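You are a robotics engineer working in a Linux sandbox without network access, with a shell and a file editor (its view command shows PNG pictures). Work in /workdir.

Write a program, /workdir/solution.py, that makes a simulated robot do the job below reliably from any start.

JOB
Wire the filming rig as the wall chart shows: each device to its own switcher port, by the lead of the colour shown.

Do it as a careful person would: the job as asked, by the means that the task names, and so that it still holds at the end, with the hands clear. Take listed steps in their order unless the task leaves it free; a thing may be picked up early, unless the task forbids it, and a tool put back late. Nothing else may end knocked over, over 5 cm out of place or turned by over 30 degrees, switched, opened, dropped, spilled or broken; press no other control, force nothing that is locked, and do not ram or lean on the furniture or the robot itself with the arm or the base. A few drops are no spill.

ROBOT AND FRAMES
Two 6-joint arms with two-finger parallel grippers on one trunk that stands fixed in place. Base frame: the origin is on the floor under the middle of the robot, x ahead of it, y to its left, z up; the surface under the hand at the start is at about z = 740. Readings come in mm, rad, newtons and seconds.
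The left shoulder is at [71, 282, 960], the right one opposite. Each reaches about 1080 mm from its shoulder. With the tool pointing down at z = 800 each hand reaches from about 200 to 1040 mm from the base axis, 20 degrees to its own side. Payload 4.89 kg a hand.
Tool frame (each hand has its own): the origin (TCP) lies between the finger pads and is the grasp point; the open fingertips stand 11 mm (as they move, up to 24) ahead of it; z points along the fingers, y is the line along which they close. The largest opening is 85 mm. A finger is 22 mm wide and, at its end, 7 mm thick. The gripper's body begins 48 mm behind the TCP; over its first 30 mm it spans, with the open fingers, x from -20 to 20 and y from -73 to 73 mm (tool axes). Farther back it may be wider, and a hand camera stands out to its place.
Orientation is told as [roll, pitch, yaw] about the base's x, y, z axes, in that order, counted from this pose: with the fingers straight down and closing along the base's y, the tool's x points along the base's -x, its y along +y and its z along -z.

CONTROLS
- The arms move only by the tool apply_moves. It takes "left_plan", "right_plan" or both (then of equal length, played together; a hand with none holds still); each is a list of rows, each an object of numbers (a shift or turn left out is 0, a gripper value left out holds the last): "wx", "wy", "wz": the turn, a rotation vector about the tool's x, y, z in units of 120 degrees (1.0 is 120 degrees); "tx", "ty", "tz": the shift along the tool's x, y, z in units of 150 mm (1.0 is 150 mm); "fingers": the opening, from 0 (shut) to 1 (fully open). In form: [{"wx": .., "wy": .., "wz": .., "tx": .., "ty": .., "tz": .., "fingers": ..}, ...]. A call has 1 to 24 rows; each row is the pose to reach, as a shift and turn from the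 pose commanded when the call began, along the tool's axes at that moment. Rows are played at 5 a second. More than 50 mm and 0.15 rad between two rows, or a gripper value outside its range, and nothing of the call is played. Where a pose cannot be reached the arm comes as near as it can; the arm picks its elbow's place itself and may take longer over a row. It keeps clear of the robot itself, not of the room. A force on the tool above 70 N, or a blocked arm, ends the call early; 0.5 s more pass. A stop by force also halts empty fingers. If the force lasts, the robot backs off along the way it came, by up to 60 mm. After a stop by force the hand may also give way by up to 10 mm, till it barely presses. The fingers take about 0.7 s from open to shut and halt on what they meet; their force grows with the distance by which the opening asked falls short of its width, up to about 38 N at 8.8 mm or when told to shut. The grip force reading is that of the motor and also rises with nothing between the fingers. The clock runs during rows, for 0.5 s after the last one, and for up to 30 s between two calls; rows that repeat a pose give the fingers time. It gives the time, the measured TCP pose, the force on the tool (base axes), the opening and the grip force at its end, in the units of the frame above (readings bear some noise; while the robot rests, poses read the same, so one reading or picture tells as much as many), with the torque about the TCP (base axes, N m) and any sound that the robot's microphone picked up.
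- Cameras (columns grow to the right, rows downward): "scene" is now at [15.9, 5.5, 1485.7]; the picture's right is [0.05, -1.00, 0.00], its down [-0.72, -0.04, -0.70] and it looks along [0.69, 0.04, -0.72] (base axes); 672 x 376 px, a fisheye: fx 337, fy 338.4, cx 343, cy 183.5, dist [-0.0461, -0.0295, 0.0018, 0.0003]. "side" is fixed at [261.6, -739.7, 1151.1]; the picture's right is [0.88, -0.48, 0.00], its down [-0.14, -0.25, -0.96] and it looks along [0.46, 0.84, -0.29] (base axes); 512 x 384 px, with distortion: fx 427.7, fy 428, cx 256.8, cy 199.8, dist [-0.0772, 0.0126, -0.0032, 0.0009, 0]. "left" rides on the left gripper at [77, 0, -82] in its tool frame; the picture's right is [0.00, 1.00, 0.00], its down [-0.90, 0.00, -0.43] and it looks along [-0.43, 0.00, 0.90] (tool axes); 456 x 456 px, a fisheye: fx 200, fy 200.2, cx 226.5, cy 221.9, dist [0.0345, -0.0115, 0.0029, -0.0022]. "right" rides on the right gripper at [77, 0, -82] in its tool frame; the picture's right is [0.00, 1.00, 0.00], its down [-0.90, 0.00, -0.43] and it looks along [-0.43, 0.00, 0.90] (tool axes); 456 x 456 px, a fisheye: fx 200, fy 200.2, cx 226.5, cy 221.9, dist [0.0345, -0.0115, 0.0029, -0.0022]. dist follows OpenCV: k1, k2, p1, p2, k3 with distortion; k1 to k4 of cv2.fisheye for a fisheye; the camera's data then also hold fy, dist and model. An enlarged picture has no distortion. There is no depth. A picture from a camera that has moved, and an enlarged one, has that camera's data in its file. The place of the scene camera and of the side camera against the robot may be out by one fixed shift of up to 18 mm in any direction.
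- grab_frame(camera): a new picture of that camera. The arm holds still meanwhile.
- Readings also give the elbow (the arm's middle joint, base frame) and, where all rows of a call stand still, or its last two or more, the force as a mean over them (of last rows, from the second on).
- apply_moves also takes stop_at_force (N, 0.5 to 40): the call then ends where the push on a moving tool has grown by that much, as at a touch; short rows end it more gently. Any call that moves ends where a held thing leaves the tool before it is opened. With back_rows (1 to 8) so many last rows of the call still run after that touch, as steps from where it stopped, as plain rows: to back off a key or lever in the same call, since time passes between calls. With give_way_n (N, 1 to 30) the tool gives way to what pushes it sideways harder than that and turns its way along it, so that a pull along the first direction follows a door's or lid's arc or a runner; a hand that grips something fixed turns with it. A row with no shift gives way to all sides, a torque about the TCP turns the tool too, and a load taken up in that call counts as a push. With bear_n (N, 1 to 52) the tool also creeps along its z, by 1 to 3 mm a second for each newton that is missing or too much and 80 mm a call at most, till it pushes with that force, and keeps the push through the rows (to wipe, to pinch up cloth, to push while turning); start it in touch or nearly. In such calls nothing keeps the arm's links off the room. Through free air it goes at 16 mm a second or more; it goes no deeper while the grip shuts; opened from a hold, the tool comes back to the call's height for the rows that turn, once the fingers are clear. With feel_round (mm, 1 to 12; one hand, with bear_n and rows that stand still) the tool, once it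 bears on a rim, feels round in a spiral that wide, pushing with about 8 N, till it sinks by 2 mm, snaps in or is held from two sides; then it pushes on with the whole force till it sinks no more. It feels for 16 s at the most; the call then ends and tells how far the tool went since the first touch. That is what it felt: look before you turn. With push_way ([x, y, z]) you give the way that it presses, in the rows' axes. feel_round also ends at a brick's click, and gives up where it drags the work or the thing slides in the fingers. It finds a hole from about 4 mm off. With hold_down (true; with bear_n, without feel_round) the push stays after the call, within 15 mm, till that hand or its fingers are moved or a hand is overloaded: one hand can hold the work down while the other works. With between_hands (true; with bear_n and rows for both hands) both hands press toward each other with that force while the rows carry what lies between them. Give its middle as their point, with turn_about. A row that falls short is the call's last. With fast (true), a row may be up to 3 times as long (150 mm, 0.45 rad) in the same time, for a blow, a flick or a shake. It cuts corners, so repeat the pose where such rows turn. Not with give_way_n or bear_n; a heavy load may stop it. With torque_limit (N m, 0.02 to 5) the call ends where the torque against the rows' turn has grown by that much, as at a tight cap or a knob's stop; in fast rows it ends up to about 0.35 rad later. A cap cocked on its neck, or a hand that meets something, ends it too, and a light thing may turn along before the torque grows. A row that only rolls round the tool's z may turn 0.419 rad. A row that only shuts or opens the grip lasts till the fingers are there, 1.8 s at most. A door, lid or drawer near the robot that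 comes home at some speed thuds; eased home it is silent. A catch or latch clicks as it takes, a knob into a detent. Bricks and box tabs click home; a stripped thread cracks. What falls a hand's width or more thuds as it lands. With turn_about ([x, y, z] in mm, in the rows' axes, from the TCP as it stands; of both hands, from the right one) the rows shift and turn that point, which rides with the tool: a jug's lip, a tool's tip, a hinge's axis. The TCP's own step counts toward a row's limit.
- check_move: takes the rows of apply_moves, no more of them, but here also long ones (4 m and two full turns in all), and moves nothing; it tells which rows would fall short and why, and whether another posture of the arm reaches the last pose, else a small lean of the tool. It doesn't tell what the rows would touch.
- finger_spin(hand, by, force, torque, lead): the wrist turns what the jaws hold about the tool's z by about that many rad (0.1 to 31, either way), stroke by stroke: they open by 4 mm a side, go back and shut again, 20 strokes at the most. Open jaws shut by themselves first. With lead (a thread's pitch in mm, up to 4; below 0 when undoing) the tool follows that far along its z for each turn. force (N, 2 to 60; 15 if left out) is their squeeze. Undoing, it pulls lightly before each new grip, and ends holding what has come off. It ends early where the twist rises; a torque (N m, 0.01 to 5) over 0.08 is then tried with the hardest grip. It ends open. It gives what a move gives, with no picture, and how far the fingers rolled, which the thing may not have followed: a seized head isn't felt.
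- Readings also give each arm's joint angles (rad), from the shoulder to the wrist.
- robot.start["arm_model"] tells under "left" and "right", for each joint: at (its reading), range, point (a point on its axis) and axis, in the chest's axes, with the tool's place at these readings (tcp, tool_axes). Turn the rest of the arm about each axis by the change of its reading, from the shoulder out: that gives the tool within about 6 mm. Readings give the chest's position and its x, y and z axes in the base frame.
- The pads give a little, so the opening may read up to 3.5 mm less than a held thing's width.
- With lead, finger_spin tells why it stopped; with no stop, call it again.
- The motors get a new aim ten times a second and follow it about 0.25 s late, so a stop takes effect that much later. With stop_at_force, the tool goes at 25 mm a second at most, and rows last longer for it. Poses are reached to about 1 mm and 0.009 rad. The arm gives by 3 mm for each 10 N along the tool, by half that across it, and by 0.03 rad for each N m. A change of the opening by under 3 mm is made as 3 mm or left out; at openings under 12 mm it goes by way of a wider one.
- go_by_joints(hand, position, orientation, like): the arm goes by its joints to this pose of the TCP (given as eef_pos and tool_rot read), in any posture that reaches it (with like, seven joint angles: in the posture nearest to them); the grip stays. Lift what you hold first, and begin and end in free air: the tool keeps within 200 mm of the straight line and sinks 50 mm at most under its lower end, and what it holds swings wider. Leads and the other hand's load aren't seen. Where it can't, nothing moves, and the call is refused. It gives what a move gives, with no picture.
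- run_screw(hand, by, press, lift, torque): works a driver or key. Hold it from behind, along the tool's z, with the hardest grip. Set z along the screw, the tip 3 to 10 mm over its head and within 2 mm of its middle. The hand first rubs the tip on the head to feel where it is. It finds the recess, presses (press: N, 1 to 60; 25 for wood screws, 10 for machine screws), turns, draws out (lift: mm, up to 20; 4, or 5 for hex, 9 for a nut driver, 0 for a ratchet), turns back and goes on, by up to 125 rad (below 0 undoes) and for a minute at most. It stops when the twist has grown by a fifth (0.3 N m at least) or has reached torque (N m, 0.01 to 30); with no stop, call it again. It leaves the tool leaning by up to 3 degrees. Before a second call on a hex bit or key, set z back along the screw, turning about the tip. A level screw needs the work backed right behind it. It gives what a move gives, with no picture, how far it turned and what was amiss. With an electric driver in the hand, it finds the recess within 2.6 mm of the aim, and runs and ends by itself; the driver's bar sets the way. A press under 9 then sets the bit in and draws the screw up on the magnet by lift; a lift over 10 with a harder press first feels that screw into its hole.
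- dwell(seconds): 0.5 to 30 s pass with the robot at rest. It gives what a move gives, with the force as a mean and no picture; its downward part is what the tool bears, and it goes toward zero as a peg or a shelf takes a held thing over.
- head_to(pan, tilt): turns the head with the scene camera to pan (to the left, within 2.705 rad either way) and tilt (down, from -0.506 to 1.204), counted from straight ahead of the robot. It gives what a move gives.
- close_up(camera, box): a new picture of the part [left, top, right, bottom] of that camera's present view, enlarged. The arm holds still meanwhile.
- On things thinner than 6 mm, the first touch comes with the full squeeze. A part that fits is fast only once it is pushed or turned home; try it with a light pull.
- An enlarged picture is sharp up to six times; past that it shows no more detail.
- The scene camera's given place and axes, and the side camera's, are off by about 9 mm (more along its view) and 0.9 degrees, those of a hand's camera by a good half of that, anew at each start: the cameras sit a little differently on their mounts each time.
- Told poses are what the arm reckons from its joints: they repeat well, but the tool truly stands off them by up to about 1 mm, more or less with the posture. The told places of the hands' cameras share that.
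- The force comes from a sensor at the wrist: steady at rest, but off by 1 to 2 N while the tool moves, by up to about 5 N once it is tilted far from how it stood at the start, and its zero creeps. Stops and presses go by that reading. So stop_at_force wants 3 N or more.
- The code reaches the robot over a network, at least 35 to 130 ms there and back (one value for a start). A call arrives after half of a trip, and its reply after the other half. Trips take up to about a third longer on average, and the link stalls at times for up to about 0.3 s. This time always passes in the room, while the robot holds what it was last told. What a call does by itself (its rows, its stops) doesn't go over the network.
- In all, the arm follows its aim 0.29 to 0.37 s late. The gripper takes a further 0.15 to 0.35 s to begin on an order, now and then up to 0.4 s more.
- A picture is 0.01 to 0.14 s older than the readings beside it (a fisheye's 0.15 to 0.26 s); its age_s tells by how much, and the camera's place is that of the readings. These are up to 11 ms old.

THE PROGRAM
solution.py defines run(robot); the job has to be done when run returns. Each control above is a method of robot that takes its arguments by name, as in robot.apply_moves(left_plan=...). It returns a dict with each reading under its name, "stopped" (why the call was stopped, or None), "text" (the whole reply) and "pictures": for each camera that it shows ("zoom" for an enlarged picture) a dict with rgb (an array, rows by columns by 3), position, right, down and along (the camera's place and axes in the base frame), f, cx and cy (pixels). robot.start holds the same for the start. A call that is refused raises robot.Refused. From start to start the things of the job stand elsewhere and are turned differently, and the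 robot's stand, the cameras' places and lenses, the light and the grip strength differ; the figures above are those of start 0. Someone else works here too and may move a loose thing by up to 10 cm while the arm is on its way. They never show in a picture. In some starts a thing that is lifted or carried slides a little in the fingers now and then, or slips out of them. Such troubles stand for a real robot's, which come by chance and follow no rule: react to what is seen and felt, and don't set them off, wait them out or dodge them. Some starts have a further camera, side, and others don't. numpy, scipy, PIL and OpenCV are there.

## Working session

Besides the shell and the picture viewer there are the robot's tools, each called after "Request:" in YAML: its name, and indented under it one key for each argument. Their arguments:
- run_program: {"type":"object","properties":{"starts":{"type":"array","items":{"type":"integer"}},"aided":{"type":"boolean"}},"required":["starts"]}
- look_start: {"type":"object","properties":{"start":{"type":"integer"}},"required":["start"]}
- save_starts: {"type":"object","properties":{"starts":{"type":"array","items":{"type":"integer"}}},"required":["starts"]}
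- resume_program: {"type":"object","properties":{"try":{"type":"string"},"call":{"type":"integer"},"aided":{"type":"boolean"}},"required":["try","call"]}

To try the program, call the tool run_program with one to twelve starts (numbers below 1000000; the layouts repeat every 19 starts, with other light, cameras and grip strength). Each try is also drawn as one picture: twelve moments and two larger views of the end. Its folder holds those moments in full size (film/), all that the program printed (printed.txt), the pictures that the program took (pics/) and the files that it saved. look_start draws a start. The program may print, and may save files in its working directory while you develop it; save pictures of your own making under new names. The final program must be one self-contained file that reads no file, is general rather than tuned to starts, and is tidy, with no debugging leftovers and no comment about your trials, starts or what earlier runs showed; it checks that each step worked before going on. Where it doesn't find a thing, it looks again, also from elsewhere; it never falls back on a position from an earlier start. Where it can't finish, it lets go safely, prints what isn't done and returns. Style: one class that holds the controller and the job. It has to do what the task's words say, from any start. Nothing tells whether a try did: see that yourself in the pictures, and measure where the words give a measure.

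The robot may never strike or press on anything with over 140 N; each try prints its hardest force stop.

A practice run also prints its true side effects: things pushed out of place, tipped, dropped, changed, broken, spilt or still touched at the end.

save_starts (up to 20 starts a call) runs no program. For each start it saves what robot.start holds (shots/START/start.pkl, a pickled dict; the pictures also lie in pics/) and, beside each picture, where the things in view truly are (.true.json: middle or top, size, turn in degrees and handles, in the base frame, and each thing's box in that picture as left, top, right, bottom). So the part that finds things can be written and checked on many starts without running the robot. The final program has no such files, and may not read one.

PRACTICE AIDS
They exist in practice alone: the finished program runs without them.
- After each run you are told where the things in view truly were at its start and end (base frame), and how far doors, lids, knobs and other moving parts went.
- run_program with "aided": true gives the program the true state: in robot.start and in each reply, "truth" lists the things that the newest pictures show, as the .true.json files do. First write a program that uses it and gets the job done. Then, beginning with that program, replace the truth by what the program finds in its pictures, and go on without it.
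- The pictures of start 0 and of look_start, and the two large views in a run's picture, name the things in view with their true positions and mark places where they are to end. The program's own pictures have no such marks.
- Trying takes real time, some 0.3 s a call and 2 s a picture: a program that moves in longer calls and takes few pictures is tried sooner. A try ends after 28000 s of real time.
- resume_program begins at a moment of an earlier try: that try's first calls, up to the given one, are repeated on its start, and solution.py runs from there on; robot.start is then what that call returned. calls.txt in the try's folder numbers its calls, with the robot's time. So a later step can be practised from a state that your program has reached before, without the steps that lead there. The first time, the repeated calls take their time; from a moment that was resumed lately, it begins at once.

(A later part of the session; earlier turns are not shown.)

Request:
run_program:
  starts: [41,51,45,54]
  aided: true

```text
start 41: the program ran to its end; ended at 36 s after 47 calls; force stops 0; side effects: none; picture: runs/023_start41/film.png
truly, at the start (base frame, mm): red lead middle [703.0, 72.0, 743.0]; red plug middle [714.0, 335.0, 746.0], turned -3.0 degrees; red plug middle [712.0, -189.0, 746.0], turned -173.0 degrees; blue lead middle [731.0, 27.0, 743.0]; blue plug middle [733.0, 254.0, 746.0], turned -1.0 degrees; blue plug middle [731.0, -200.0, 746.0], turned -178.0 degrees; green lead middle [629.0, -47.0, 743.0]; green plug middle [609.0, 182.0, 746.0], turned 5.0 degrees; green plug middle [648.0, -277.0, 746.0], turned -175.0 degrees; white lead middle [683.0, -38.0, 743.0]; white plug middle [678.0, 224.0, 746.0], turned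 1.0 degrees; white plug middle [689.0, -301.0, 746.0], turned -179.0 degrees; yellow lead middle [578.0, 0.0, 743.0]; yellow plug middle [564.0, 262.0, 746.0], turned 3.0 degrees; yellow plug middle [592.0, -262.0, 746.0], turned -177.0 degrees
truly, at the end (base frame, mm): red lead middle [703.0, 72.0, 743.0]; red plug middle [714.0, 335.0, 746.0], turned -3.0 degrees; red plug middle [712.0, -189.0, 746.0], turned -173.0 degrees; blue lead middle [731.0, 27.0, 743.0]; blue plug middle [733.0, 254.0, 746.0], turned -1.0 degrees; blue plug middle [731.0, -200.0, 746.0], turned -178.0 degrees; green lead middle [629.0, -47.0, 743.0]; green plug middle [609.0, 182.0, 746.0], turned 5.0 degrees; green plug middle [648.0, -277.0, 746.0], turned -175.0 degrees; white lead middle [683.0, -38.0, 743.0]; white plug middle [678.0, 224.0, 746.0], turned 1.0 degrees; white plug middle [689.0, -301.0, 746.0], turned -179.0 degrees; yellow lead middle [578.0, 0.0, 743.0]; yellow plug middle [564.0, 262.0, 746.0], turned 3.0 degrees; yellow plug middle [592.0, -262.0, 746.0], turned -177.0 degrees; torque multiplier leaflet middle [860.0, -228.0, 483.0], turned -180.0 degrees

start 51: the program ran to its end; ended at 35 s after 47 calls; force stops 0; side effects: none; picture: runs/023_start51/film.png
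truly, at the start (base frame, mm): red lead middle [562.0, 73.0, 743.0]; red plug middle [550.0, 336.0, 746.0], turned 3.0 degrees; red plug middle [573.0, -189.0, 746.0], turned -177.0 degrees; blue lead middle [695.0, 31.0, 743.0]; blue plug middle [680.0, 258.0, 746.0], turned 4.0 degrees; blue plug middle [709.0, -196.0, 746.0], turned -176.0 degrees; green lead middle [501.0, -80.0, 743.0]; green plug middle [503.0, 150.0, 746.0], turned -1.0 degrees; green plug middle [499.0, -310.0, 746.0], turned 180.0 degrees; white lead middle [618.0, -13.0, 743.0]; white plug middle [617.0, 249.0, 746.0], turned 0.0 degrees; white plug middle [620.0, -276.0, 746.0], turned -180.0 degrees; yellow lead middle [545.0, -111.0, 743.0]; yellow plug middle [556.0, 151.0, 748.0], turned -4.0 degrees; yellow plug middle [534.0, -374.0, 746.0], turned 178.0 degrees
truly, at the end (base frame, mm): red lead middle [562.0, 73.0, 743.0]; red plug middle [550.0, 336.0, 746.0], turned 3.0 degrees; red plug middle [573.0, -189.0, 746.0], turned -177.0 degrees; blue lead middle [695.0, 31.0, 743.0]; blue plug middle [680.0, 258.0, 746.0], turned 4.0 degrees; blue plug middle [709.0, -196.0, 746.0], turned -176.0 degrees; green lead middle [501.0, -80.0, 743.0]; green plug middle [503.0, 150.0, 746.0], turned -1.0 degrees; green plug middle [499.0, -310.0, 746.0], turned 180.0 degrees; white lead middle [618.0, -13.0, 743.0]; white plug middle [617.0, 249.0, 746.0], turned 0.0 degrees; white plug middle [620.0, -276.0, 746.0], turned -180.0 degrees; yellow lead middle [545.0, -111.0, 743.0]; yellow plug middle [556.0, 151.0, 748.0], turned -4.0 degrees; yellow plug middle [534.0, -374.0, 746.0], turned 178.0 degrees; torque multiplier leaflet middle [810.0, -228.0, 483.0], turned -180.0 degrees

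start 45: the program ran to its end; ended at 35 s after 47 calls; force stops 0; side effects: none; picture: runs/023_start45/film.png
truly, at the start (base frame, mm): red lead middle [615.0, 19.0, 743.0]; red plug middle [634.0, 279.0, 746.0], turned -9.0 degrees; red plug middle [584.0, -240.0, 746.0], turned 174.0 degrees; blue lead middle [665.0, 223.0, 743.0]; blue plug middle [637.0, 446.0, 746.0], turned 9.0 degrees; blue plug middle [670.0, -4.0, 746.0], turned -176.0 degrees; green lead middle [453.0, 7.0, 744.0]; green plug middle [436.0, 236.0, 746.0], turned 6.0 degrees; green plug middle [482.0, -220.0, 746.0], turned -174.0 degrees; white lead middle [621.0, 121.0, 744.0]; white plug middle [681.0, 376.0, 746.0], turned -9.0 degrees; white plug middle [570.0, -135.0, 746.0], turned 169.0 degrees; yellow lead middle [465.0, 20.0, 743.0]; yellow plug middle [489.0, 280.0, 746.0], turned -6.0 degrees; yellow plug middle [446.0, -240.0, 746.0], turned -176.0 degrees
truly, at the end (base frame, mm): red lead middle [615.0, 19.0, 743.0]; red plug middle [634.0, 279.0, 746.0], turned -9.0 degrees; red plug middle [584.0, -240.0, 746.0], turned 174.0 degrees; blue lead middle [665.0, 223.0, 743.0]; blue plug middle [637.0, 446.0, 746.0], turned 9.0 degrees; blue plug middle [670.0, -4.0, 746.0], turned -176.0 degrees; green lead middle [453.0, 7.0, 744.0]; green plug middle [436.0, 236.0, 746.0], turned 6.0 degrees; green plug middle [482.0, -220.0, 746.0], turned -174.0 degrees; white lead middle [621.0, 121.0, 744.0]; white plug middle [681.0, 376.0, 746.0], turned -9.0 degrees; white plug middle [570.0, -135.0, 746.0], turned 169.0 degrees; yellow lead middle [465.0, 20.0, 743.0]; yellow plug middle [489.0, 280.0, 746.0], turned -6.0 degrees; yellow plug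 middle [446.0, -240.0, 746.0], turned -176.0 degrees; torque multiplier leaflet middle [760.0, -128.0, 483.0], turned -180.0 degrees

start 54: the program ran to its end; ended at 38 s after 47 calls; force stops 0; side effects: none; picture: runs/023_start54/film.png
truly, at the start (base frame, mm): red lead middle [714.0, -23.0, 744.0]; red plug middle [697.0, 239.0, 746.0], turned 6.0 degrees; red plug middle [741.0, -284.0, 746.0], turned -177.0 degrees; blue lead middle [790.0, -59.0, 743.0]; blue plug middle [800.0, 168.0, 746.0], turned -3.0 degrees; blue plug middle [779.0, -287.0, 746.0], turned 177.0 degrees; green lead middle [628.0, -120.0, 744.0]; green plug middle [632.0, 103.0, 746.0], turned 15.0 degrees; green plug middle [614.0, -346.0, 746.0], turned -178.0 degrees; white lead middle [715.0, -102.0, 743.0]; white plug middle [722.0, 146.0, 746.0], turned 19.0 degrees; white plug middle [715.0, -352.0, 746.0], turned -165.0 degrees; yellow lead middle [616.0, -21.0, 743.0]; yellow plug middle [586.0, 240.0, 746.0], turned 8.0 degrees; yellow plug middle [649.0, -281.0, 746.0], turned -175.0 degrees
truly, at the end (base frame, mm): red lead middle [714.0, -23.0, 744.0]; red plug middle [697.0, 239.0, 746.0], turned 6.0 degrees; red plug middle [741.0, -284.0, 746.0], turned -177.0 degrees; blue lead middle [790.0, -59.0, 743.0]; blue plug middle [800.0, 168.0, 746.0], turned -3.0 degrees; blue plug middle [779.0, -287.0, 746.0], turned 177.0 degrees; green lead middle [628.0, -120.0, 744.0]; green plug middle [632.0, 103.0, 746.0], turned 15.0 degrees; green plug middle [614.0, -346.0, 746.0], turned -178.0 degrees; white lead middle [715.0, -102.0, 743.0]; white plug middle [722.0, 146.0, 746.0], turned 19.0 degrees; white plug middle [715.0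, -352.0, 746.0], turned -165.0 degrees; yellow lead middle [616.0, -21.0, 743.0]; yellow plug middle [586.0, 240.0, 746.0], turned 8.0 degrees; yellow plug middle [649.0, -281.0, 746.0], turned -175.0 degrees
```

```bash
cd /workdir && cut -c1-220 runs/023_start*/dbg.txt
```

```text
[47 36s]   fit 10 [ 4.572  0.017 -0.469  0.005  0.006 -0.011] [ -5.81  185.435  32.898] [0.89  0.297 0.282 1.07  0.183 1.693 0.169 0.15  0.097 0.578]
[47 36s]   fit 10 [-3.618 -4.633 11.984  0.002  0.001 -0.01 ] [   1.701 -265.722   33.09 ] [0.207 0.362 0.339 0.055 1.198 0.486 0.086 0.469 0.282 0.177]
[47 36s] RIG [805.491  23.08  740.   ] 0.003 y err [-0.8 -0.6  0.6  0.1 -0.2 -0.  -0.1  0.   0.3  1.1] x [-0.6  0.3  1.1 -0.4 -0.2 -0.3 -0.2 -0.   0.1  0.1]
[47 35s]   fit 10 [-7.216  3.258 -4.829 -0.011  0.007 -0.005] [  6.473 174.113  32.721] [0.166 0.29  0.265 0.439 0.201 0.274 0.155 0.331 0.194 0.176]
[47 35s]   fit 10 [ 0.446  0.329 -5.426  0.005  0.002  0.002] [   9.41  -276.081   32.133] [0.367 0.345 0.454 0.335 0.167 0.7   0.403 0.125 0.068 0.079]
[47 35s] RIG [705.698 133.955 740.   ] -0.001 y err [-0.  -0.2 -0.1  0.7  0.4  0.  -0.2 -0.2  0.6  1.8] x [-0.4 -0.1 -0.3  0.5  0.4  0.3  0.2  0.2 -0.2 -0.5]
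[47 34s]   fit 10 [-2.091  3.103 -0.743 -0.001 -0.004 -0.003] [  5.511 177.417  31.944] [0.166 0.258 0.034 0.102 0.179 0.059 0.051 0.065 0.1   0.144]
[47 34s]   fit 10 [-4.859 -3.398 -4.266  0.006 -0.001  0.002] [   5.27  -271.447   32.497] [0.258 0.175 0.334 0.432 0.087 0.56  0.132 0.07  0.292 0.022]
[47 34s] RIG [754.975  30.146 740.   ] 0.004 y err [ 0.7  1.2  1.3  0.3  0.1 -0.2 -0.2 -0.2 -0.2 -0.1] x [ 0.   0.1  0.2 -0.3 -0.3 -0.2  0.1  0.2 -0.   0.1]
[47 38s]   fit 10 [ 2.102 -3.029  5.388 -0.007 -0.003 -0.003] [ -5.359 181.643  32.843] [0.237 0.164 0.027 0.617 0.357 0.179 0.135 0.061 0.113 0.055]
[47 38s]   fit 10 [-1.523  0.771 -0.506  0.002  0.006  0.003] [  -4.575 -269.058   31.974] [0.223 0.282 0.102 0.184 0.07  0.52  0.194 0.078 0.159 0.128]
[47 38s] RIG [855.547 -23.718 740.   ] -0.004 y err [-0.8 -0.9 -1.2  0.3 -0.   0.  -0.   0.2  0.7  2. ] x [-0.4 -0.6 -0.6  1.   0.8  0.5  0.3  0.2 -0.3 -0.9]
```

```bash
cd /workdir && ls && wc -l src/*.py && cat build.sh final.py && grep -n "def fit_camera" -A75 src/*.py | head -150
```

```text
__pycache__
aimview.py
base.py
benchlog.py
build.sh
cal0.py
caltest.py
calview.py
cmpmask.py
dbg.txt
ed.py
edgetest.py
exp.py
final.py
gall.py
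gtest.py
htest.py
inhand.py
inhand2.py
maps.py
mont.py
pics
ptest.py
qual.py
ranktest.py
rep40.py
replay.py
runs
shots
showmap.py
solution.py
src
src_015
start0
t.py
t1.py
t2.py
t3.py
t4.py
t5.py
v
  278 src/a_head.py
  220 src/b_plugs.py
  219 src/c_class.py
  302 src/d_skills.py
  157 src/e_job.py
    7 src/x_cal.py
    4 src/x_exp.py
   20 src/x_res.py
   49 src/z_dev.py
 1256 total
cd /workdir && cat src/a_head.py src/b_plugs.py src/c_class.py src/d_skills.py src/e_job.py src/z_dev.py ${1:-src/x_exp.py} > solution.py && python -m py_compile solution.py
import re
s=''.join(open('src/%s.py'%n).read() for n in ('a_head','b_plugs','c_class','d_skills','e_job'))
s=''.join(l for l in s.splitlines(True) if not re.match(r'\s*(dbg|keep|keep_survey|SNAP|WATCH|STATE|KEEP\.append)\(',l))
s+='\n\ndef run(robot):\n    Rigger(robot).run()\n'
open('solution.py','w').write(s)
src/a_head.py:267:def fit_camera(views, place):
src/a_head.py-268-    """A hand camera's error on its mount and a flat port's place from views of it, or None if they disagree."""
src/a_head.py-269-    mount = np.zeros(6)
src/a_head.py-270-    for reach, least in ((24, 0.55), (12, 0.65), (6, 0.7), (3, 0.8)):
src/a_head.py-271-        pixels = [spot_port(remounted(view, mount), place, FLAT_KINDS, (reach, reach), least) for view in views]
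src/a_head.py-272-        sightings = [(view, pixel) for view, pixel in zip(views, pixels) if pixel is not None]
src/a_head.py-273-        if len(sightings) < 5:
src/a_head.py-274-            return None
src/a_head.py-275-        mount, place = fit_mount(sightings, place)
src/a_head.py-276-    errors = [back_project(remounted(view, mount), pixel, 0, place[0]) - place for view, pixel in sightings]
src/a_head.py-277-    dbg("  fit", len(sightings), mount, place, np.linalg.norm(errors, axis=1))
src/a_head.py-278-    return (mount, place) if np.sum(np.linalg.norm(errors, axis=1) < 1) >= len(views) - 2 else None
```

```bash
cd /workdir && cat src/a_head.py src/b_plugs.py
```

```text
"""Wire the filming rig as its wall chart shows.

The leads are first lifted off the bench, topmost first, and laid side by side on the side
table, so that no wired lead comes to lie over a loose one. Then they are fetched and plugged
in one by one. Every plug is aimed with the hand's camera and pushed until it snaps home.
Last, every port is looked at once more.

Lengths are in mm. The rig's frame has its origin on the bench under the switcher's middle
port, x into the devices, y to the left and z up. A pose is [x, y, z, roll, pitch, yaw].
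"""
from collections import Counter, namedtuple
from contextlib import suppress

import cv2
import numpy as np
from scipy import ndimage
from scipy.optimize import least_squares, minimize
from scipy.spatial.transform import Rotation

HANDS = ("left", "right")
COLOURS = ("red", "blue", "green", "white", "yellow")
# A colour's hue, how far it may stray, and its least saturation.
HUES = {"red": (1, 13, 0.4), "blue": (222, 20, 0.42), "green": (127, 30, 0.27), "yellow": (46, 13, 0.42)}

# A connector: whether it is round, its port's rim (width, height), its plug's width and tip length.
Kind = namedtuple("Kind", "round rim width tip")
KINDS = (
    Kind(True, (7.2, 7.2), 12.0, 10.0),
    Kind(True, (5.2, 5.2), 12.0, 14.0),
    Kind(False, (15.9, 6.3), 20.0, 9.0),
    Kind(False, (13.9, 6.3), 17.0, 9.0),
)
FLAT_KINDS = [kind for kind in KINDS if not kind.round]
BODY, THICK, SLEEVE, CORD = 30.0, 12.0, 10.0, 4.5
PORT_HEIGHT, PORT_PITCH = 32.0, 44.0
BUTTON_SETBACK, BUTTON_HEIGHT = 59.0, 61.0
SURFACE = 740.0
BENCH_FRONT, BENCH_RIGHT, BENCH_LEFT = -304.0, -452.0, 368.0

TOOL_DOWN = np.diag([-1.0, 1.0, -1.0])
FULL_OPENING, EMPTY, FINGER_WIDTH = 85.0, 3.0, 22.0
ROW_SHIFT, ROW_TURN, MAX_ROWS = 40.0, 0.14, 24
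ARM_BASES = {"left": (60.0, 420.0), "right": (60.0, -420.0)}
WRIST_LENGTH, ARM_REACH = 242.0, 885.0
LEAN, TIPPING, WIDEST_YAW = 0.21, 0.85, 2.25
STIFFNESS_AHEAD, STIFFNESS_ASIDE, FIRMEST_PUSH = 3.1, 6.7, 54.0
LANES = (-140.0, -200.0, -260.0, -320.0, -380.0)
LANE_START, LANE_END, HANGING = 460.0, 980.0, 555.0
HANDOVER = (-200.0, 60.0)

# A picture without distortion; the columns of axes are its right, down and along.
View = namedtuple("View", "rgb origin axes focal centre")
Port = namedtuple("Port", "place kind")
# The leads seen from above: a mask for each colour over a level grid of points, and the camera's place.
Survey = namedtuple("Survey", "masks points step eye")
# The middle of a plug's body and the direction in which its tip points.
Plug = namedtuple("Plug", "place heading")
# A way to grip a plug: how far behind its middle, its width there, the fingers' play, and whether it lies free.
Grasp = namedtuple("Grasp", "back width margin free")
# How a hand holds a plug: the TCP's offset from it, the tool's lean and twist against it, the table's height
# as felt, whether the plug sits squarely enough to be plugged in, whether it stood on edge, and its roll.
Hold = namedtuple("Hold", "hand offset lean twist table square on_edge roll", defaults=(False, 0.0))


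class Setback(Exception):
    """A step did not work."""


def vec(*values):
    return np.array(values, float)


def turn(roll=0.0, pitch=0.0, yaw=0.0):
    return Rotation.from_euler("xyz", [roll, pitch, yaw]).as_matrix()


def wrapped(angle):
    return (angle + np.pi) % (2 * np.pi) - np.pi


def tool_axes(pose):
    return turn(*pose[3:]) @ TOOL_DOWN


def tool_pose(place, axes):
    return np.r_[place, Rotation.from_matrix(axes @ TOOL_DOWN).as_euler("xyz")]


def raised(pose, x=0.0, y=0.0, z=0.0):
    return pose + vec(x, y, z, 0, 0, 0)


def project(view, points):
    local = (np.asarray(points, float) - view.origin) @ view.axes
    return view.centre + view.focal * local[..., :2] / local[..., 2:]


def back_project(view, pixel, axis, level):
    """The point seen at a pixel whose coordinate on the given axis is level."""
    ray = view.axes @ np.r_[(pixel - view.centre) / view.focal, 1.0]
    return view.origin + ray * (level - view.origin[axis]) / ray[axis]


def remounted(view, mount):
    """The view with its camera shifted and turned on its mount."""
    return view._replace(origin=view.origin + view.axes @ mount[:3],
                         axes=view.axes @ Rotation.from_rotvec(mount[3:]).as_matrix())


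def grid(xs, ys, zs):
    """Points of a plane; one coordinate is a number, the other two run down and across."""
    lines = [np.atleast_1d(np.asarray(v, float)) for v in (xs, ys, zs)]
    points = np.stack(np.meshgrid(*lines, indexing="ij"), -1)
    return points[0].swapaxes(0, 1) if len(lines[0]) == 1 else points[:, :, 0]


def resample(view, points):
    """The picture's colours at a grid of points, and which of the points it shows."""
    pixels = project(view, points).astype(np.float32)
    shown = ((pixels >= 0) & (pixels <= vec(*view.rgb.shape[1::-1]) - 1)).all(-1)
    return cv2.remap(view.rgb, pixels, None, cv2.INTER_CUBIC, borderMode=cv2.BORDER_REPLICATE), shown


def corners(xs, ys, zs):
    return np.array([(x, y, z) for x in xs for y in ys for z in zs], float)


def goldenness(rgb):
    """A measure that is higher for yellow than for wood, in light as in shade."""
    hue, saturation, _ = cv2.split(cv2.cvtColor(rgb.astype(np.float32), cv2.COLOR_RGB2HSV))
    return hue + 30 * saturation


def hue_masks(rgb, wood=46):
    hue, saturation, value = cv2.split(cv2.cvtColor(rgb.astype(np.float32), cv2.COLOR_RGB2HSV))
    masks = {name: (abs((hue - middle + 180) % 360 - 180) < span) & (saturation > least) & (value > 28)
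             for name, (middle, span, least) in HUES.items()}
    return dict(masks, yellow=masks["yellow"] & (goldenness(rgb) > wood + 8))


def find_switcher(view):
    """Place and yaw of the switcher's middle port from its row of buttons, or None."""
    step = 2.0
    points = grid(np.arange(550, 1150, step), np.arange(-450, 550, step), BUTTON_HEIGHT)
    rgb, _ = resample(view, points)
    bright = np.log(rgb.max(2).astype(np.float32) + 20)
    offsets = grid(np.arange(-30, 31, step), np.arange(-112, 113, step), 0)
    best = (0.6, None)
    for yaw in np.radians(np.arange(-20, 21, 2)):
        x, y, _ = np.moveaxis(offsets @ turn(yaw=yaw), -1, 0)
        buttons = (abs(x) < 9) & (abs((y + PORT_PITCH / 2) % PORT_PITCH - PORT_PITCH / 2) < 11)
        scores = cv2.matchTemplate(bright, buttons.astype(np.float32), cv2.TM_CCOEFF_NORMED)
        row, column = np.unravel_index(scores.argmax(), scores.shape)
        if scores.max() > best[0]:
            middle = points[row + offsets.shape[0] // 2, column + offsets.shape[1] // 2]
            best = (scores.max(), (middle - turn(yaw=yaw) @ vec(BUTTON_SETBACK, 0, BUTTON_HEIGHT), yaw))
    return best[1]


def read_chart(view, wall):
    """The leads' colours in the chart's columns from left to right, or None."""
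    rgb, _ = resample(view, grid(wall, np.arange(400, -400, -1.5), np.arange(700, 150, -1.5)))
    bars = {}
    for name, mask in hue_masks(rgb).items():
        _, _, stats, _ = cv2.connectedComponentsWithStats(mask.astype(np.uint8))
        upright = [s for s in stats[1:] if 40 < s[3] < 150 and s[2] < 0.3 * s[3]]
        if not upright:
            return None
        left, top, width, height, _ = max(upright, key=lambda s: s[3])
        bars[name] = (left + width / 2, top + height)
    foot = int(np.median([bottom for _, bottom in bars.values()]))
    grey = rgb.max(2)
    bands, _ = ndimage.label(grey[foot + 3:foot + 45] < 0.5 * np.median(grey[foot - 40:foot]))
    if not bands.any():
        return None
    band = np.nonzero((bands == np.bincount(bands[bands > 0]).argmax()).any(0))[0]
    columns = {int(np.floor(len(COLOURS) * (x - band[0]) / len(band))): name for name, (x, _) in bars.items()}
    order = [columns.get(index, "white") for index in range(len(COLOURS))]
    return order if sorted(order) == sorted(COLOURS) else None


def match_rims(view, depth, ys, zs, kinds, step):
    """How well a port's rim fits at each point of a stretch of front face, for each kind."""
    pad = int(10 / step)
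    points = grid(depth, np.arange(ys[0] / step - pad, ys[1] / step + pad) * step,
                  np.arange(zs[0] / step - pad, zs[1] / step + pad) * step)
    rgb, _ = resample(view, points)
    grey = cv2.GaussianBlur(rgb.min(2).astype(np.float32), (0, 0), 0.8)
    ridges = cv2.morphologyEx(grey, cv2.MORPH_TOPHAT, np.ones((int(1.8 / step) | 1,) * 2))
    spread = max(0.3, 1.1 * np.linalg.norm(points.mean((0, 1)) - view.origin) / view.focal)
    scores = []
    for kind in kinds:
        half = np.array(kind.rim) / 2
        across, down = ((half + 1.8) / step).astype(int)
        y, z = np.meshgrid(np.arange(-across, across + 1) * step, np.arange(-down, down + 1) * step)
        off = np.hypot(y, z) - half[0] if kind.round else np.maximum(abs(y) - half[0], abs(z) - half[1])
        outline = np.exp(-0.5 * (off / spread) ** 2).astype(np.float32)
        window = ridges[pad - down:len(ridges) - pad + down, pad - across:ridges.shape[1] - pad + across]
        scores.append(cv2.matchTemplate(window, outline, cv2.TM_CCOEFF_NORMED))
    return np.array(scores), points[pad:-pad, pad:-pad]


def scan_ports(view, ys, depths):
    """The ports on a stretch of the front faces, as (score, port)."""
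    found = []
    for depth in depths:
        scores, points = match_rims(view, depth, ys, (PORT_HEIGHT - 5, PORT_HEIGHT + 5), KINDS, 0.2)
        peaks = (scores > 0.72) & (scores == ndimage.maximum_filter(scores, (9, 15, 15)))
        for index, row, column in zip(*np.nonzero(peaks)):
            place = back_project(view, project(view, points[row, column]), 2, PORT_HEIGHT)
            found.append((scores[index, row, column], Port(place, KINDS[index])))
    return found


def row_of_ports(found):
    """The best straight row among scored ports, from left to right; lettering does not line up so."""
    found = sorted(found, key=lambda item: -item[0])
    best = (0, [])
    for _, anchor in found[:8]:
        for slope in np.arange(-0.3, 0.31, 0.015):
            total, row = 0, []
            for score, port in found:
                x, y, _ = port.place - anchor.place
                if abs(x - slope * y) < 6 and all(abs(port.place[1] - p.place[1]) > PORT_PITCH / 2 for p in row):
                    total, row = total + score ** 2, row + [port]
            best = max(best, (total, row), key=lambda item: item[0])
    return sorted(best[1], key=lambda port: -port.place[1])


def switcher_ports(row):
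    """The evenly spaced ports of the switcher in a row of ports, or None."""
    for ports in zip(*(row[first:] for first in range(len(COLOURS)))):
        if abs(np.diff([port.place[1] for port in ports]) + PORT_PITCH).max() < 9:
            return ports
    return None


def spot_port(view, place, kinds, reach=(13, 6), least=0.7):
    """The pixel at the middle of a port that lies within reach (aside, up or down) of a place, or None."""
    (x, y, z), (aside, up) = place, reach
    step = 0.125
    scores, points = match_rims(view, x, (y - aside, y + aside), (z - up, z + up), kinds, step)
    score = max(scores, key=np.max)
    row, column = np.add(np.unravel_index(score[1:-1, 1:-1].argmax(), np.subtract(score.shape, 2)), 1)
    if score[row, column] < least:
        return None

    def vertex(a, b, c):
        return np.clip(0.5 * (a - c) / min(a - 2 * b + c, -1e-6), -1, 1) * step

    shift = vec(0, vertex(*score[row, column - 1:column + 2]), vertex(*score[row - 1:row + 2, column]))
    return project(view, points[row, column] + shift)


def fit_mount(sightings, guess):
    """A hand camera's error on its mount and a port's place, from sightings (view, pixel) of it."""
    def misfit(values):
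        errors = [project(remounted(view, values[:6]), values[6:]) - pixel for view, pixel in sightings]
        return np.concatenate(errors + [values[:3] / 5, values[3:6] * 100, (values[6:] - guess) / 10])

    values = np.r_[np.zeros(6), guess]
    for loss in ("linear", "soft_l1", "cauchy"):
        values = least_squares(misfit, values, loss=loss, f_scale=3, x_scale=[1, 1, 1, .01, .01, .01, 1, 1, 1]).x
    return values[:6], values[6:]


def fit_camera(views, place):
    """A hand camera's error on its mount and a flat port's place from views of it, or None if they disagree."""
    mount = np.zeros(6)
    for reach, least in ((24, 0.55), (12, 0.65), (6, 0.7), (3, 0.8)):
        pixels = [spot_port(remounted(view, mount), place, FLAT_KINDS, (reach, reach), least) for view in views]
        sightings = [(view, pixel) for view, pixel in zip(views, pixels) if pixel is not None]
        if len(sightings) < 5:
            return None
        mount, place = fit_mount(sightings, place)
    errors = [back_project(remounted(view, mount), pixel, 0, place[0]) - place for view, pixel in sightings]
    dbg("  fit", len(sightings), mount, place, np.linalg.norm(errors, axis=1))
    return (mount, place) if np.sum(np.linalg.norm(errors, axis=1) < 1) >= len(views) - 2 else None


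def disc(radius, step):
    return cv2.getStructuringElement(cv2.MORPH_ELLIPSE, (2 * int(round(radius / step)) + 1,) * 2)


def lead_masks(rgb, step):
    """Where each lead's colour shows. White is grey and brighter than the table, or than the shade it lies in."""
    def table(values, percentile=50):
        stride = int(round(4 / step))
        return cv2.resize(ndimage.percentile_filter(values[::stride, ::stride], percentile, 19), values.shape[::-1])

    low, high = rgb.min(2).astype(np.float32), rgb.max(2).astype(np.float32)
    smooth = cv2.GaussianBlur(rgb.astype(np.float32), (0, 0), 0.5 / step) + 3
    warmth = np.log(smooth[..., 0] / smooth[..., 2])
    wooden = table(warmth) > 0.2
    masks = hue_masks(rgb, np.where(wooden, table(goldenness(rgb)), 42))
    fringes = cv2.dilate(np.any(list(masks.values()), 0).astype(np.uint8), disc(2.5, step)) > 0
    lit = np.maximum(table(low, 65), 0.8 * np.median(low))
    shade = np.maximum(cv2.morphologyEx(smooth.min(2), cv2.MORPH_OPEN, disc(13, step)), 0.5 * lit)
    shaded = (shade < 0.87 * lit) & (low > 1.25 * shade) & (wooden | (warmth > table(warmth) + 0.12)) & ~fringes
    return dict(masks, white=((low > 1.3 * lit) | shaded) & (low > 0.77 * high))


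def plug_parts(kind):
    """Corner points of a plug's body, its sleeve and the start of its cord; x runs to the tip."""
    angles = np.radians(np.arange(15, 360, 30))
    circle = np.column_stack([np.cos(angles), np.sin(angles)])
    section = circle * THICK / 2
    if not kind.round:
        section = circle * 1.5 + np.sign(circle) * vec(kind.width / 2 - 1.5, THICK / 2 - 1.5)
    end, tail = BODY / 2, BODY / 2 + SLEEVE
    parts = (((end - 0.3, section), (0.3 - end, section)), ((-end, circle * 4.2), (-tail, circle * 3)),
             ((-tail, circle * CORD / 2), (-tail - 8, circle * CORD / 2)))
    return [np.array([(x, y, z) for x, ring in part for y, z in ring]) for part in parts]


def fit_plug(survey, mask, kind, middle):
    """The plug near a pixel whose outline best covers the mask, and how well it does (at most 1)."""
    reach = int(48 / survey.step)
    first = np.maximum(np.array(middle, int) - reach, 0)
    window = mask[first[0]:first[0] + 2 * reach, first[1]:first[1] + 2 * reach].astype(np.float32)
    gain = 2 * cv2.GaussianBlur(window, (0, 0), 1.0) - 1
    corner, parts = survey.points[tuple(first)], plug_parts(kind)

    def outline(values):
        canvas = np.zeros(gain.shape, np.uint8)
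        cos, sin = np.cos(values[2] / 20), np.sin(values[2] / 20)
        for part in parts:
            flat = part[:, :2] @ np.array([[cos, sin], [-sin, cos]]) + values[:2] - survey.eye[:2]
            height = survey.eye[2] - corner[2]
            seen = survey.eye[:2] + flat * height / (height - part[:, 2:])
            pixels = np.round((seen - corner[:2])[:, ::-1] / survey.step * 16).astype(np.int32)
            cv2.fillConvexPoly(canvas, cv2.convexHull(pixels), 255, cv2.LINE_AA, 4)
        return canvas

    def loss(values):
        return -float((outline(values) * gain).sum())

    def improve(values, size):
        simplex = values + size * np.vstack([np.zeros(3), np.eye(3)])
        return minimize(loss, values, method="Nelder-Mead",
                        options=dict(initial_simplex=simplex, xatol=0.08, fatol=np.inf))

    centre = survey.points[tuple(np.array(middle, int))][:2]
    guesses = sorted((np.r_[centre, 20 * heading] for heading in np.radians(np.arange(0, 360, 15))), key=loss)
    reverse = min((guess for guess in guesses if np.cos((guess[2] - guesses[0][2]) / 20) < 0), key=loss)
    best = min((improve(guess, 2.5) for guess in (guesses[0], reverse)), key=lambda fit: fit.fun)
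    x, y, heading = best.x
    return Plug(vec(x, y, corner[2]), wrapped(heading / 20)), -best.fun / max(outline(best.x).sum(), 1)


def find_plugs(survey, colour, kind):
    """The plugs of one colour in a survey, from left to right."""
    mask = survey.masks[colour]
    filled = cv2.morphologyEx(mask.astype(np.uint8), cv2.MORPH_CLOSE, disc(3, survey.step))
    cores = cv2.erode(filled, disc(4, survey.step), borderValue=0)
    _, _, stats, middles = cv2.connectedComponentsWithStats(cores)
    blobs = [middle[::-1] for area, middle in zip(stats[1:, 4] * survey.step ** 2, middles[1:]) if 25 < area < 1100]

    def fit_blob(middle):
        plug, quality = fit_plug(survey, mask, kind, middle)
        if quality > 0.2 or kind.round:
            return plug, quality
        on_edge, quality = fit_plug(survey, mask, kind._replace(width=THICK), middle)
        return on_edge, min(quality - 0.1, 0.21)

    plugs = []
    for plug, quality in sorted(map(fit_blob, blobs), key=lambda fit: -fit[1]):
        if quality > 0.2 and all(np.linalg.norm(plug.place - other.place) > THICK for other in plugs):
            plugs.append(plug)
    return sorted(plugs[:2], key=lambda plug: -plug.place[1])


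def plug_edges(kind):
    """Points on the edges that run across a plug as seen from behind and above."""
    share = np.linspace(-1, 1, 10)
    beside_sleeve = np.sign(share) * (1 - abs(share) / 4)
    bevel = 0.25 if kind.round else 0.6
    end, top = BODY / 2 - bevel, THICK / 2 - bevel
    edges = [(-BODY / 2 - SLEEVE, 2.4 * np.sin(share), 2.4 * np.cos(share))]
    for x, z, across in ((end, top, 0.8 * share), (-end, top, 0.8 * share), (-end, -top, beside_sleeve)):
        arc, line = (x, top * np.sin(across), z * np.cos(across)), (x, (kind.width / 2 - 2) * across, z)
        edges.append(arc if kind.round else line)
    return np.vstack([np.column_stack(np.broadcast_arrays(*edge)) for edge in edges])


def tipped(points, pitch):
    """A lying plug's points with its tail raised or, if the pitch is negative, its nose."""
    pivot = vec(np.sign(pitch) * BODY / 2, 0, -THICK / 2)
    return (points - pivot) @ turn(pitch=pitch).T + pivot


def gauge_plug(view, place, axes, kind):
    """By how much a held plug lies ahead of an expected place and how far its tail is raised, or None."""
    without_rims = cv2.morphologyEx(view.rgb, cv2.MORPH_OPEN, np.ones((7, 7)))
    smooth = cv2.GaussianBlur(np.sqrt(without_rims.astype(np.float32)), (0, 0), 1.5)
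    steps = np.linalg.norm(np.gradient(smooth, axis=0), axis=-1) ** 0.7
    shifts, pitches = grid(np.arange(-8, 8, 0.2), np.arange(-1.5, 1.6, 0.75), 0), np.radians(np.arange(-14, 14, 0.5))
    edges = np.array([tipped(plug_edges(kind), pitch) for pitch in pitches])
    pixels = project(view, place + (edges[:, None, None] + shifts[:, :, None]) @ axes.T)
    scores = ndimage.map_coordinates(steps, [pixels[..., 1], pixels[..., 0]], order=1).mean(-1).max(-1)
    row, column = np.unravel_index(scores.argmax(), scores.shape)
    dbg("  gauge", shifts[column, 0, 0], np.degrees(pitches[row]), scores.max() / np.median(scores))
    return (shifts[column, 0, 0], pitches[row]) if scores.max() > 2 * np.median(scores) else None


def cover(survey, colour):
    """How often other leads lie over a lead, and at which y they first do so, coming from its left end."""
    joined = cv2.dilate(survey.masks[colour].astype(np.uint8), disc(1, survey.step))
    pieces = [stats for stats in cv2.connectedComponentsWithStats(joined)[2][1:] if stats[4] * survey.step ** 2 > 350]
    if len(pieces) < 2:
        return 0, 0.0
    leftmost = max(pieces, key=lambda stats: stats[0] + stats[2])
    return len(pieces) - 1, survey.points[0, leftmost[0], 1]


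def on_table(points):
    x, y = points[..., 0], points[..., 1]
    return (y > BENCH_LEFT) | ((x > BENCH_FRONT) & (x < 4) & (y > BENCH_RIGHT))


def fingertip(opening):
    """How far the fingertips stand ahead of the TCP; they move on an arc."""
    return np.sqrt(57.15 ** 2 - (opening / 2 - 5.5) ** 2) - 33.15


def holding(hold, place, heading):
    """The tool's pose that brings a held plug to a place and heading."""
    axes = turn(roll=hold.roll, yaw=heading)
    return tool_pose(place + axes @ hold.offset, axes @ turn(pitch=-hold.lean, yaw=hold.twist) @ TOOL_DOWN)


def finger_offset(opening, lean, back, gap):
    """The TCP's offset from a lying plug when the fingertips are that far back and above the table."""
    up = fingertip(opening) * np.cos(lean) + FINGER_WIDTH / 2 * np.sin(lean) + gap - THICK / 2
    return vec(-back - fingertip(opening) * np.sin(lean), 0, up)


def plan_grasps(survey, colour, kind, plug):
    """Ways to grip a plug, the one with the most room for the fingers first."""
    others = np.any([mask for name, mask in survey.masks.items() if name != colour], 0).astype(np.uint8)
    others = cv2.morphologyEx(others, cv2.MORPH_OPEN, disc(1, survey.step))
    bulky = cv2.morphologyEx(others, cv2.MORPH_OPEN, disc(3.6, survey.step))
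    along, across, _ = np.moveaxis((survey.points - plug.place) @ turn(yaw=plug.heading), -1, 0)

    def overlap(mask, grasp, length):
        under = (abs(along + grasp.back + length - 13) < length) & (abs(across) < grasp.width / 2 + grasp.margin + 9)
        return mask[under].sum() * survey.step ** 2

    def blocked(grasp):
        return overlap(bulky, grasp, 13)

    free = [Grasp(1, kind.width, margin, True) for margin in (5, 3)]
    by_body = sorted((Grasp(back, kind.width, margin, False) for back in (1, 7, -5, 13, 19) for margin in (4, 2)),
                     key=blocked)
    by_sleeve = Grasp(29, 8, 3, False)
    return ([grasp for grasp in free if overlap(others, grasp, 17) < 6][:1]
            + sorted([by_body[0], by_sleeve], key=blocked) + by_body[2:5:2])


def clear_spot(survey, colour, wish):
    """The place nearest to a wished one where a plug would lie free of the other leads."""
    points = survey.points
    if not points[0, 0, 1] < wish[1] < points[0, -1, 1]:
        return wish
    taken = np.any([mask for name, mask in survey.masks.items() if name != colour], 0).astype(np.uint8)
    taken = (cv2.morphologyEx(taken, cv2.MORPH_OPEN, disc(1, survey.step)) > 0) | ~on_table(points)
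    room = ndimage.distance_transform_edt(~taken) * survey.step
    cost = np.linalg.norm(points[..., :2] - wish, axis=-1) + 20 * np.maximum(42 - room, 0)
    cost += 20 * np.maximum(points[..., 0] + 100, 0)
    return points[np.unravel_index(cost.argmin(), cost.shape)][:2]


def room_lacking(plug):
    """By how much a plug lies too near the devices for the gripper's knuckles."""
    knuckles = 51 * abs(np.sin(plug.heading)) + 8 * abs(np.cos(plug.heading))
    return knuckles + plug.place[0] if plug.place[1] < BENCH_LEFT + 20 else -np.inf


def hemmed_in(plug):
    return room_lacking(plug) > -4


def hook_point(survey, colour, plug):
    """The place on a plug's cord, as near it as can be, where fingertips fit between cord and devices."""
    mask = cv2.morphologyEx(survey.masks[colour].astype(np.uint8), cv2.MORPH_OPEN, np.ones((3, 3))) > 0
    xs, ys = np.where(mask, survey.points[..., 0], -np.inf).max(0), survey.points[0, :, 1]
    xs = ndimage.maximum_filter1d(xs, int(FINGER_WIDTH / survey.step))
    behind = (plug.place[1] - ys) * np.sign(plug.heading)
    cost = np.where((behind > 31) & np.isfinite(xs), behind + 40 * np.maximum(xs + 19, 0), np.inf)
    if not np.isfinite(cost).any():
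        raise Setback(f"the {colour} cord is not to be seen")
    return xs[cost.argmin()], ys[cost.argmin()]


def twist_for(plug):
    """The tool's yaw against a plug: a half turn where the wrist or the camera has no room otherwise."""
    camera = plug.place[0] - 130 * np.cos(plug.heading)
    return np.pi if abs(plug.heading) > (WIDEST_YAW if camera < -20 else 1.75) else 0.0
```

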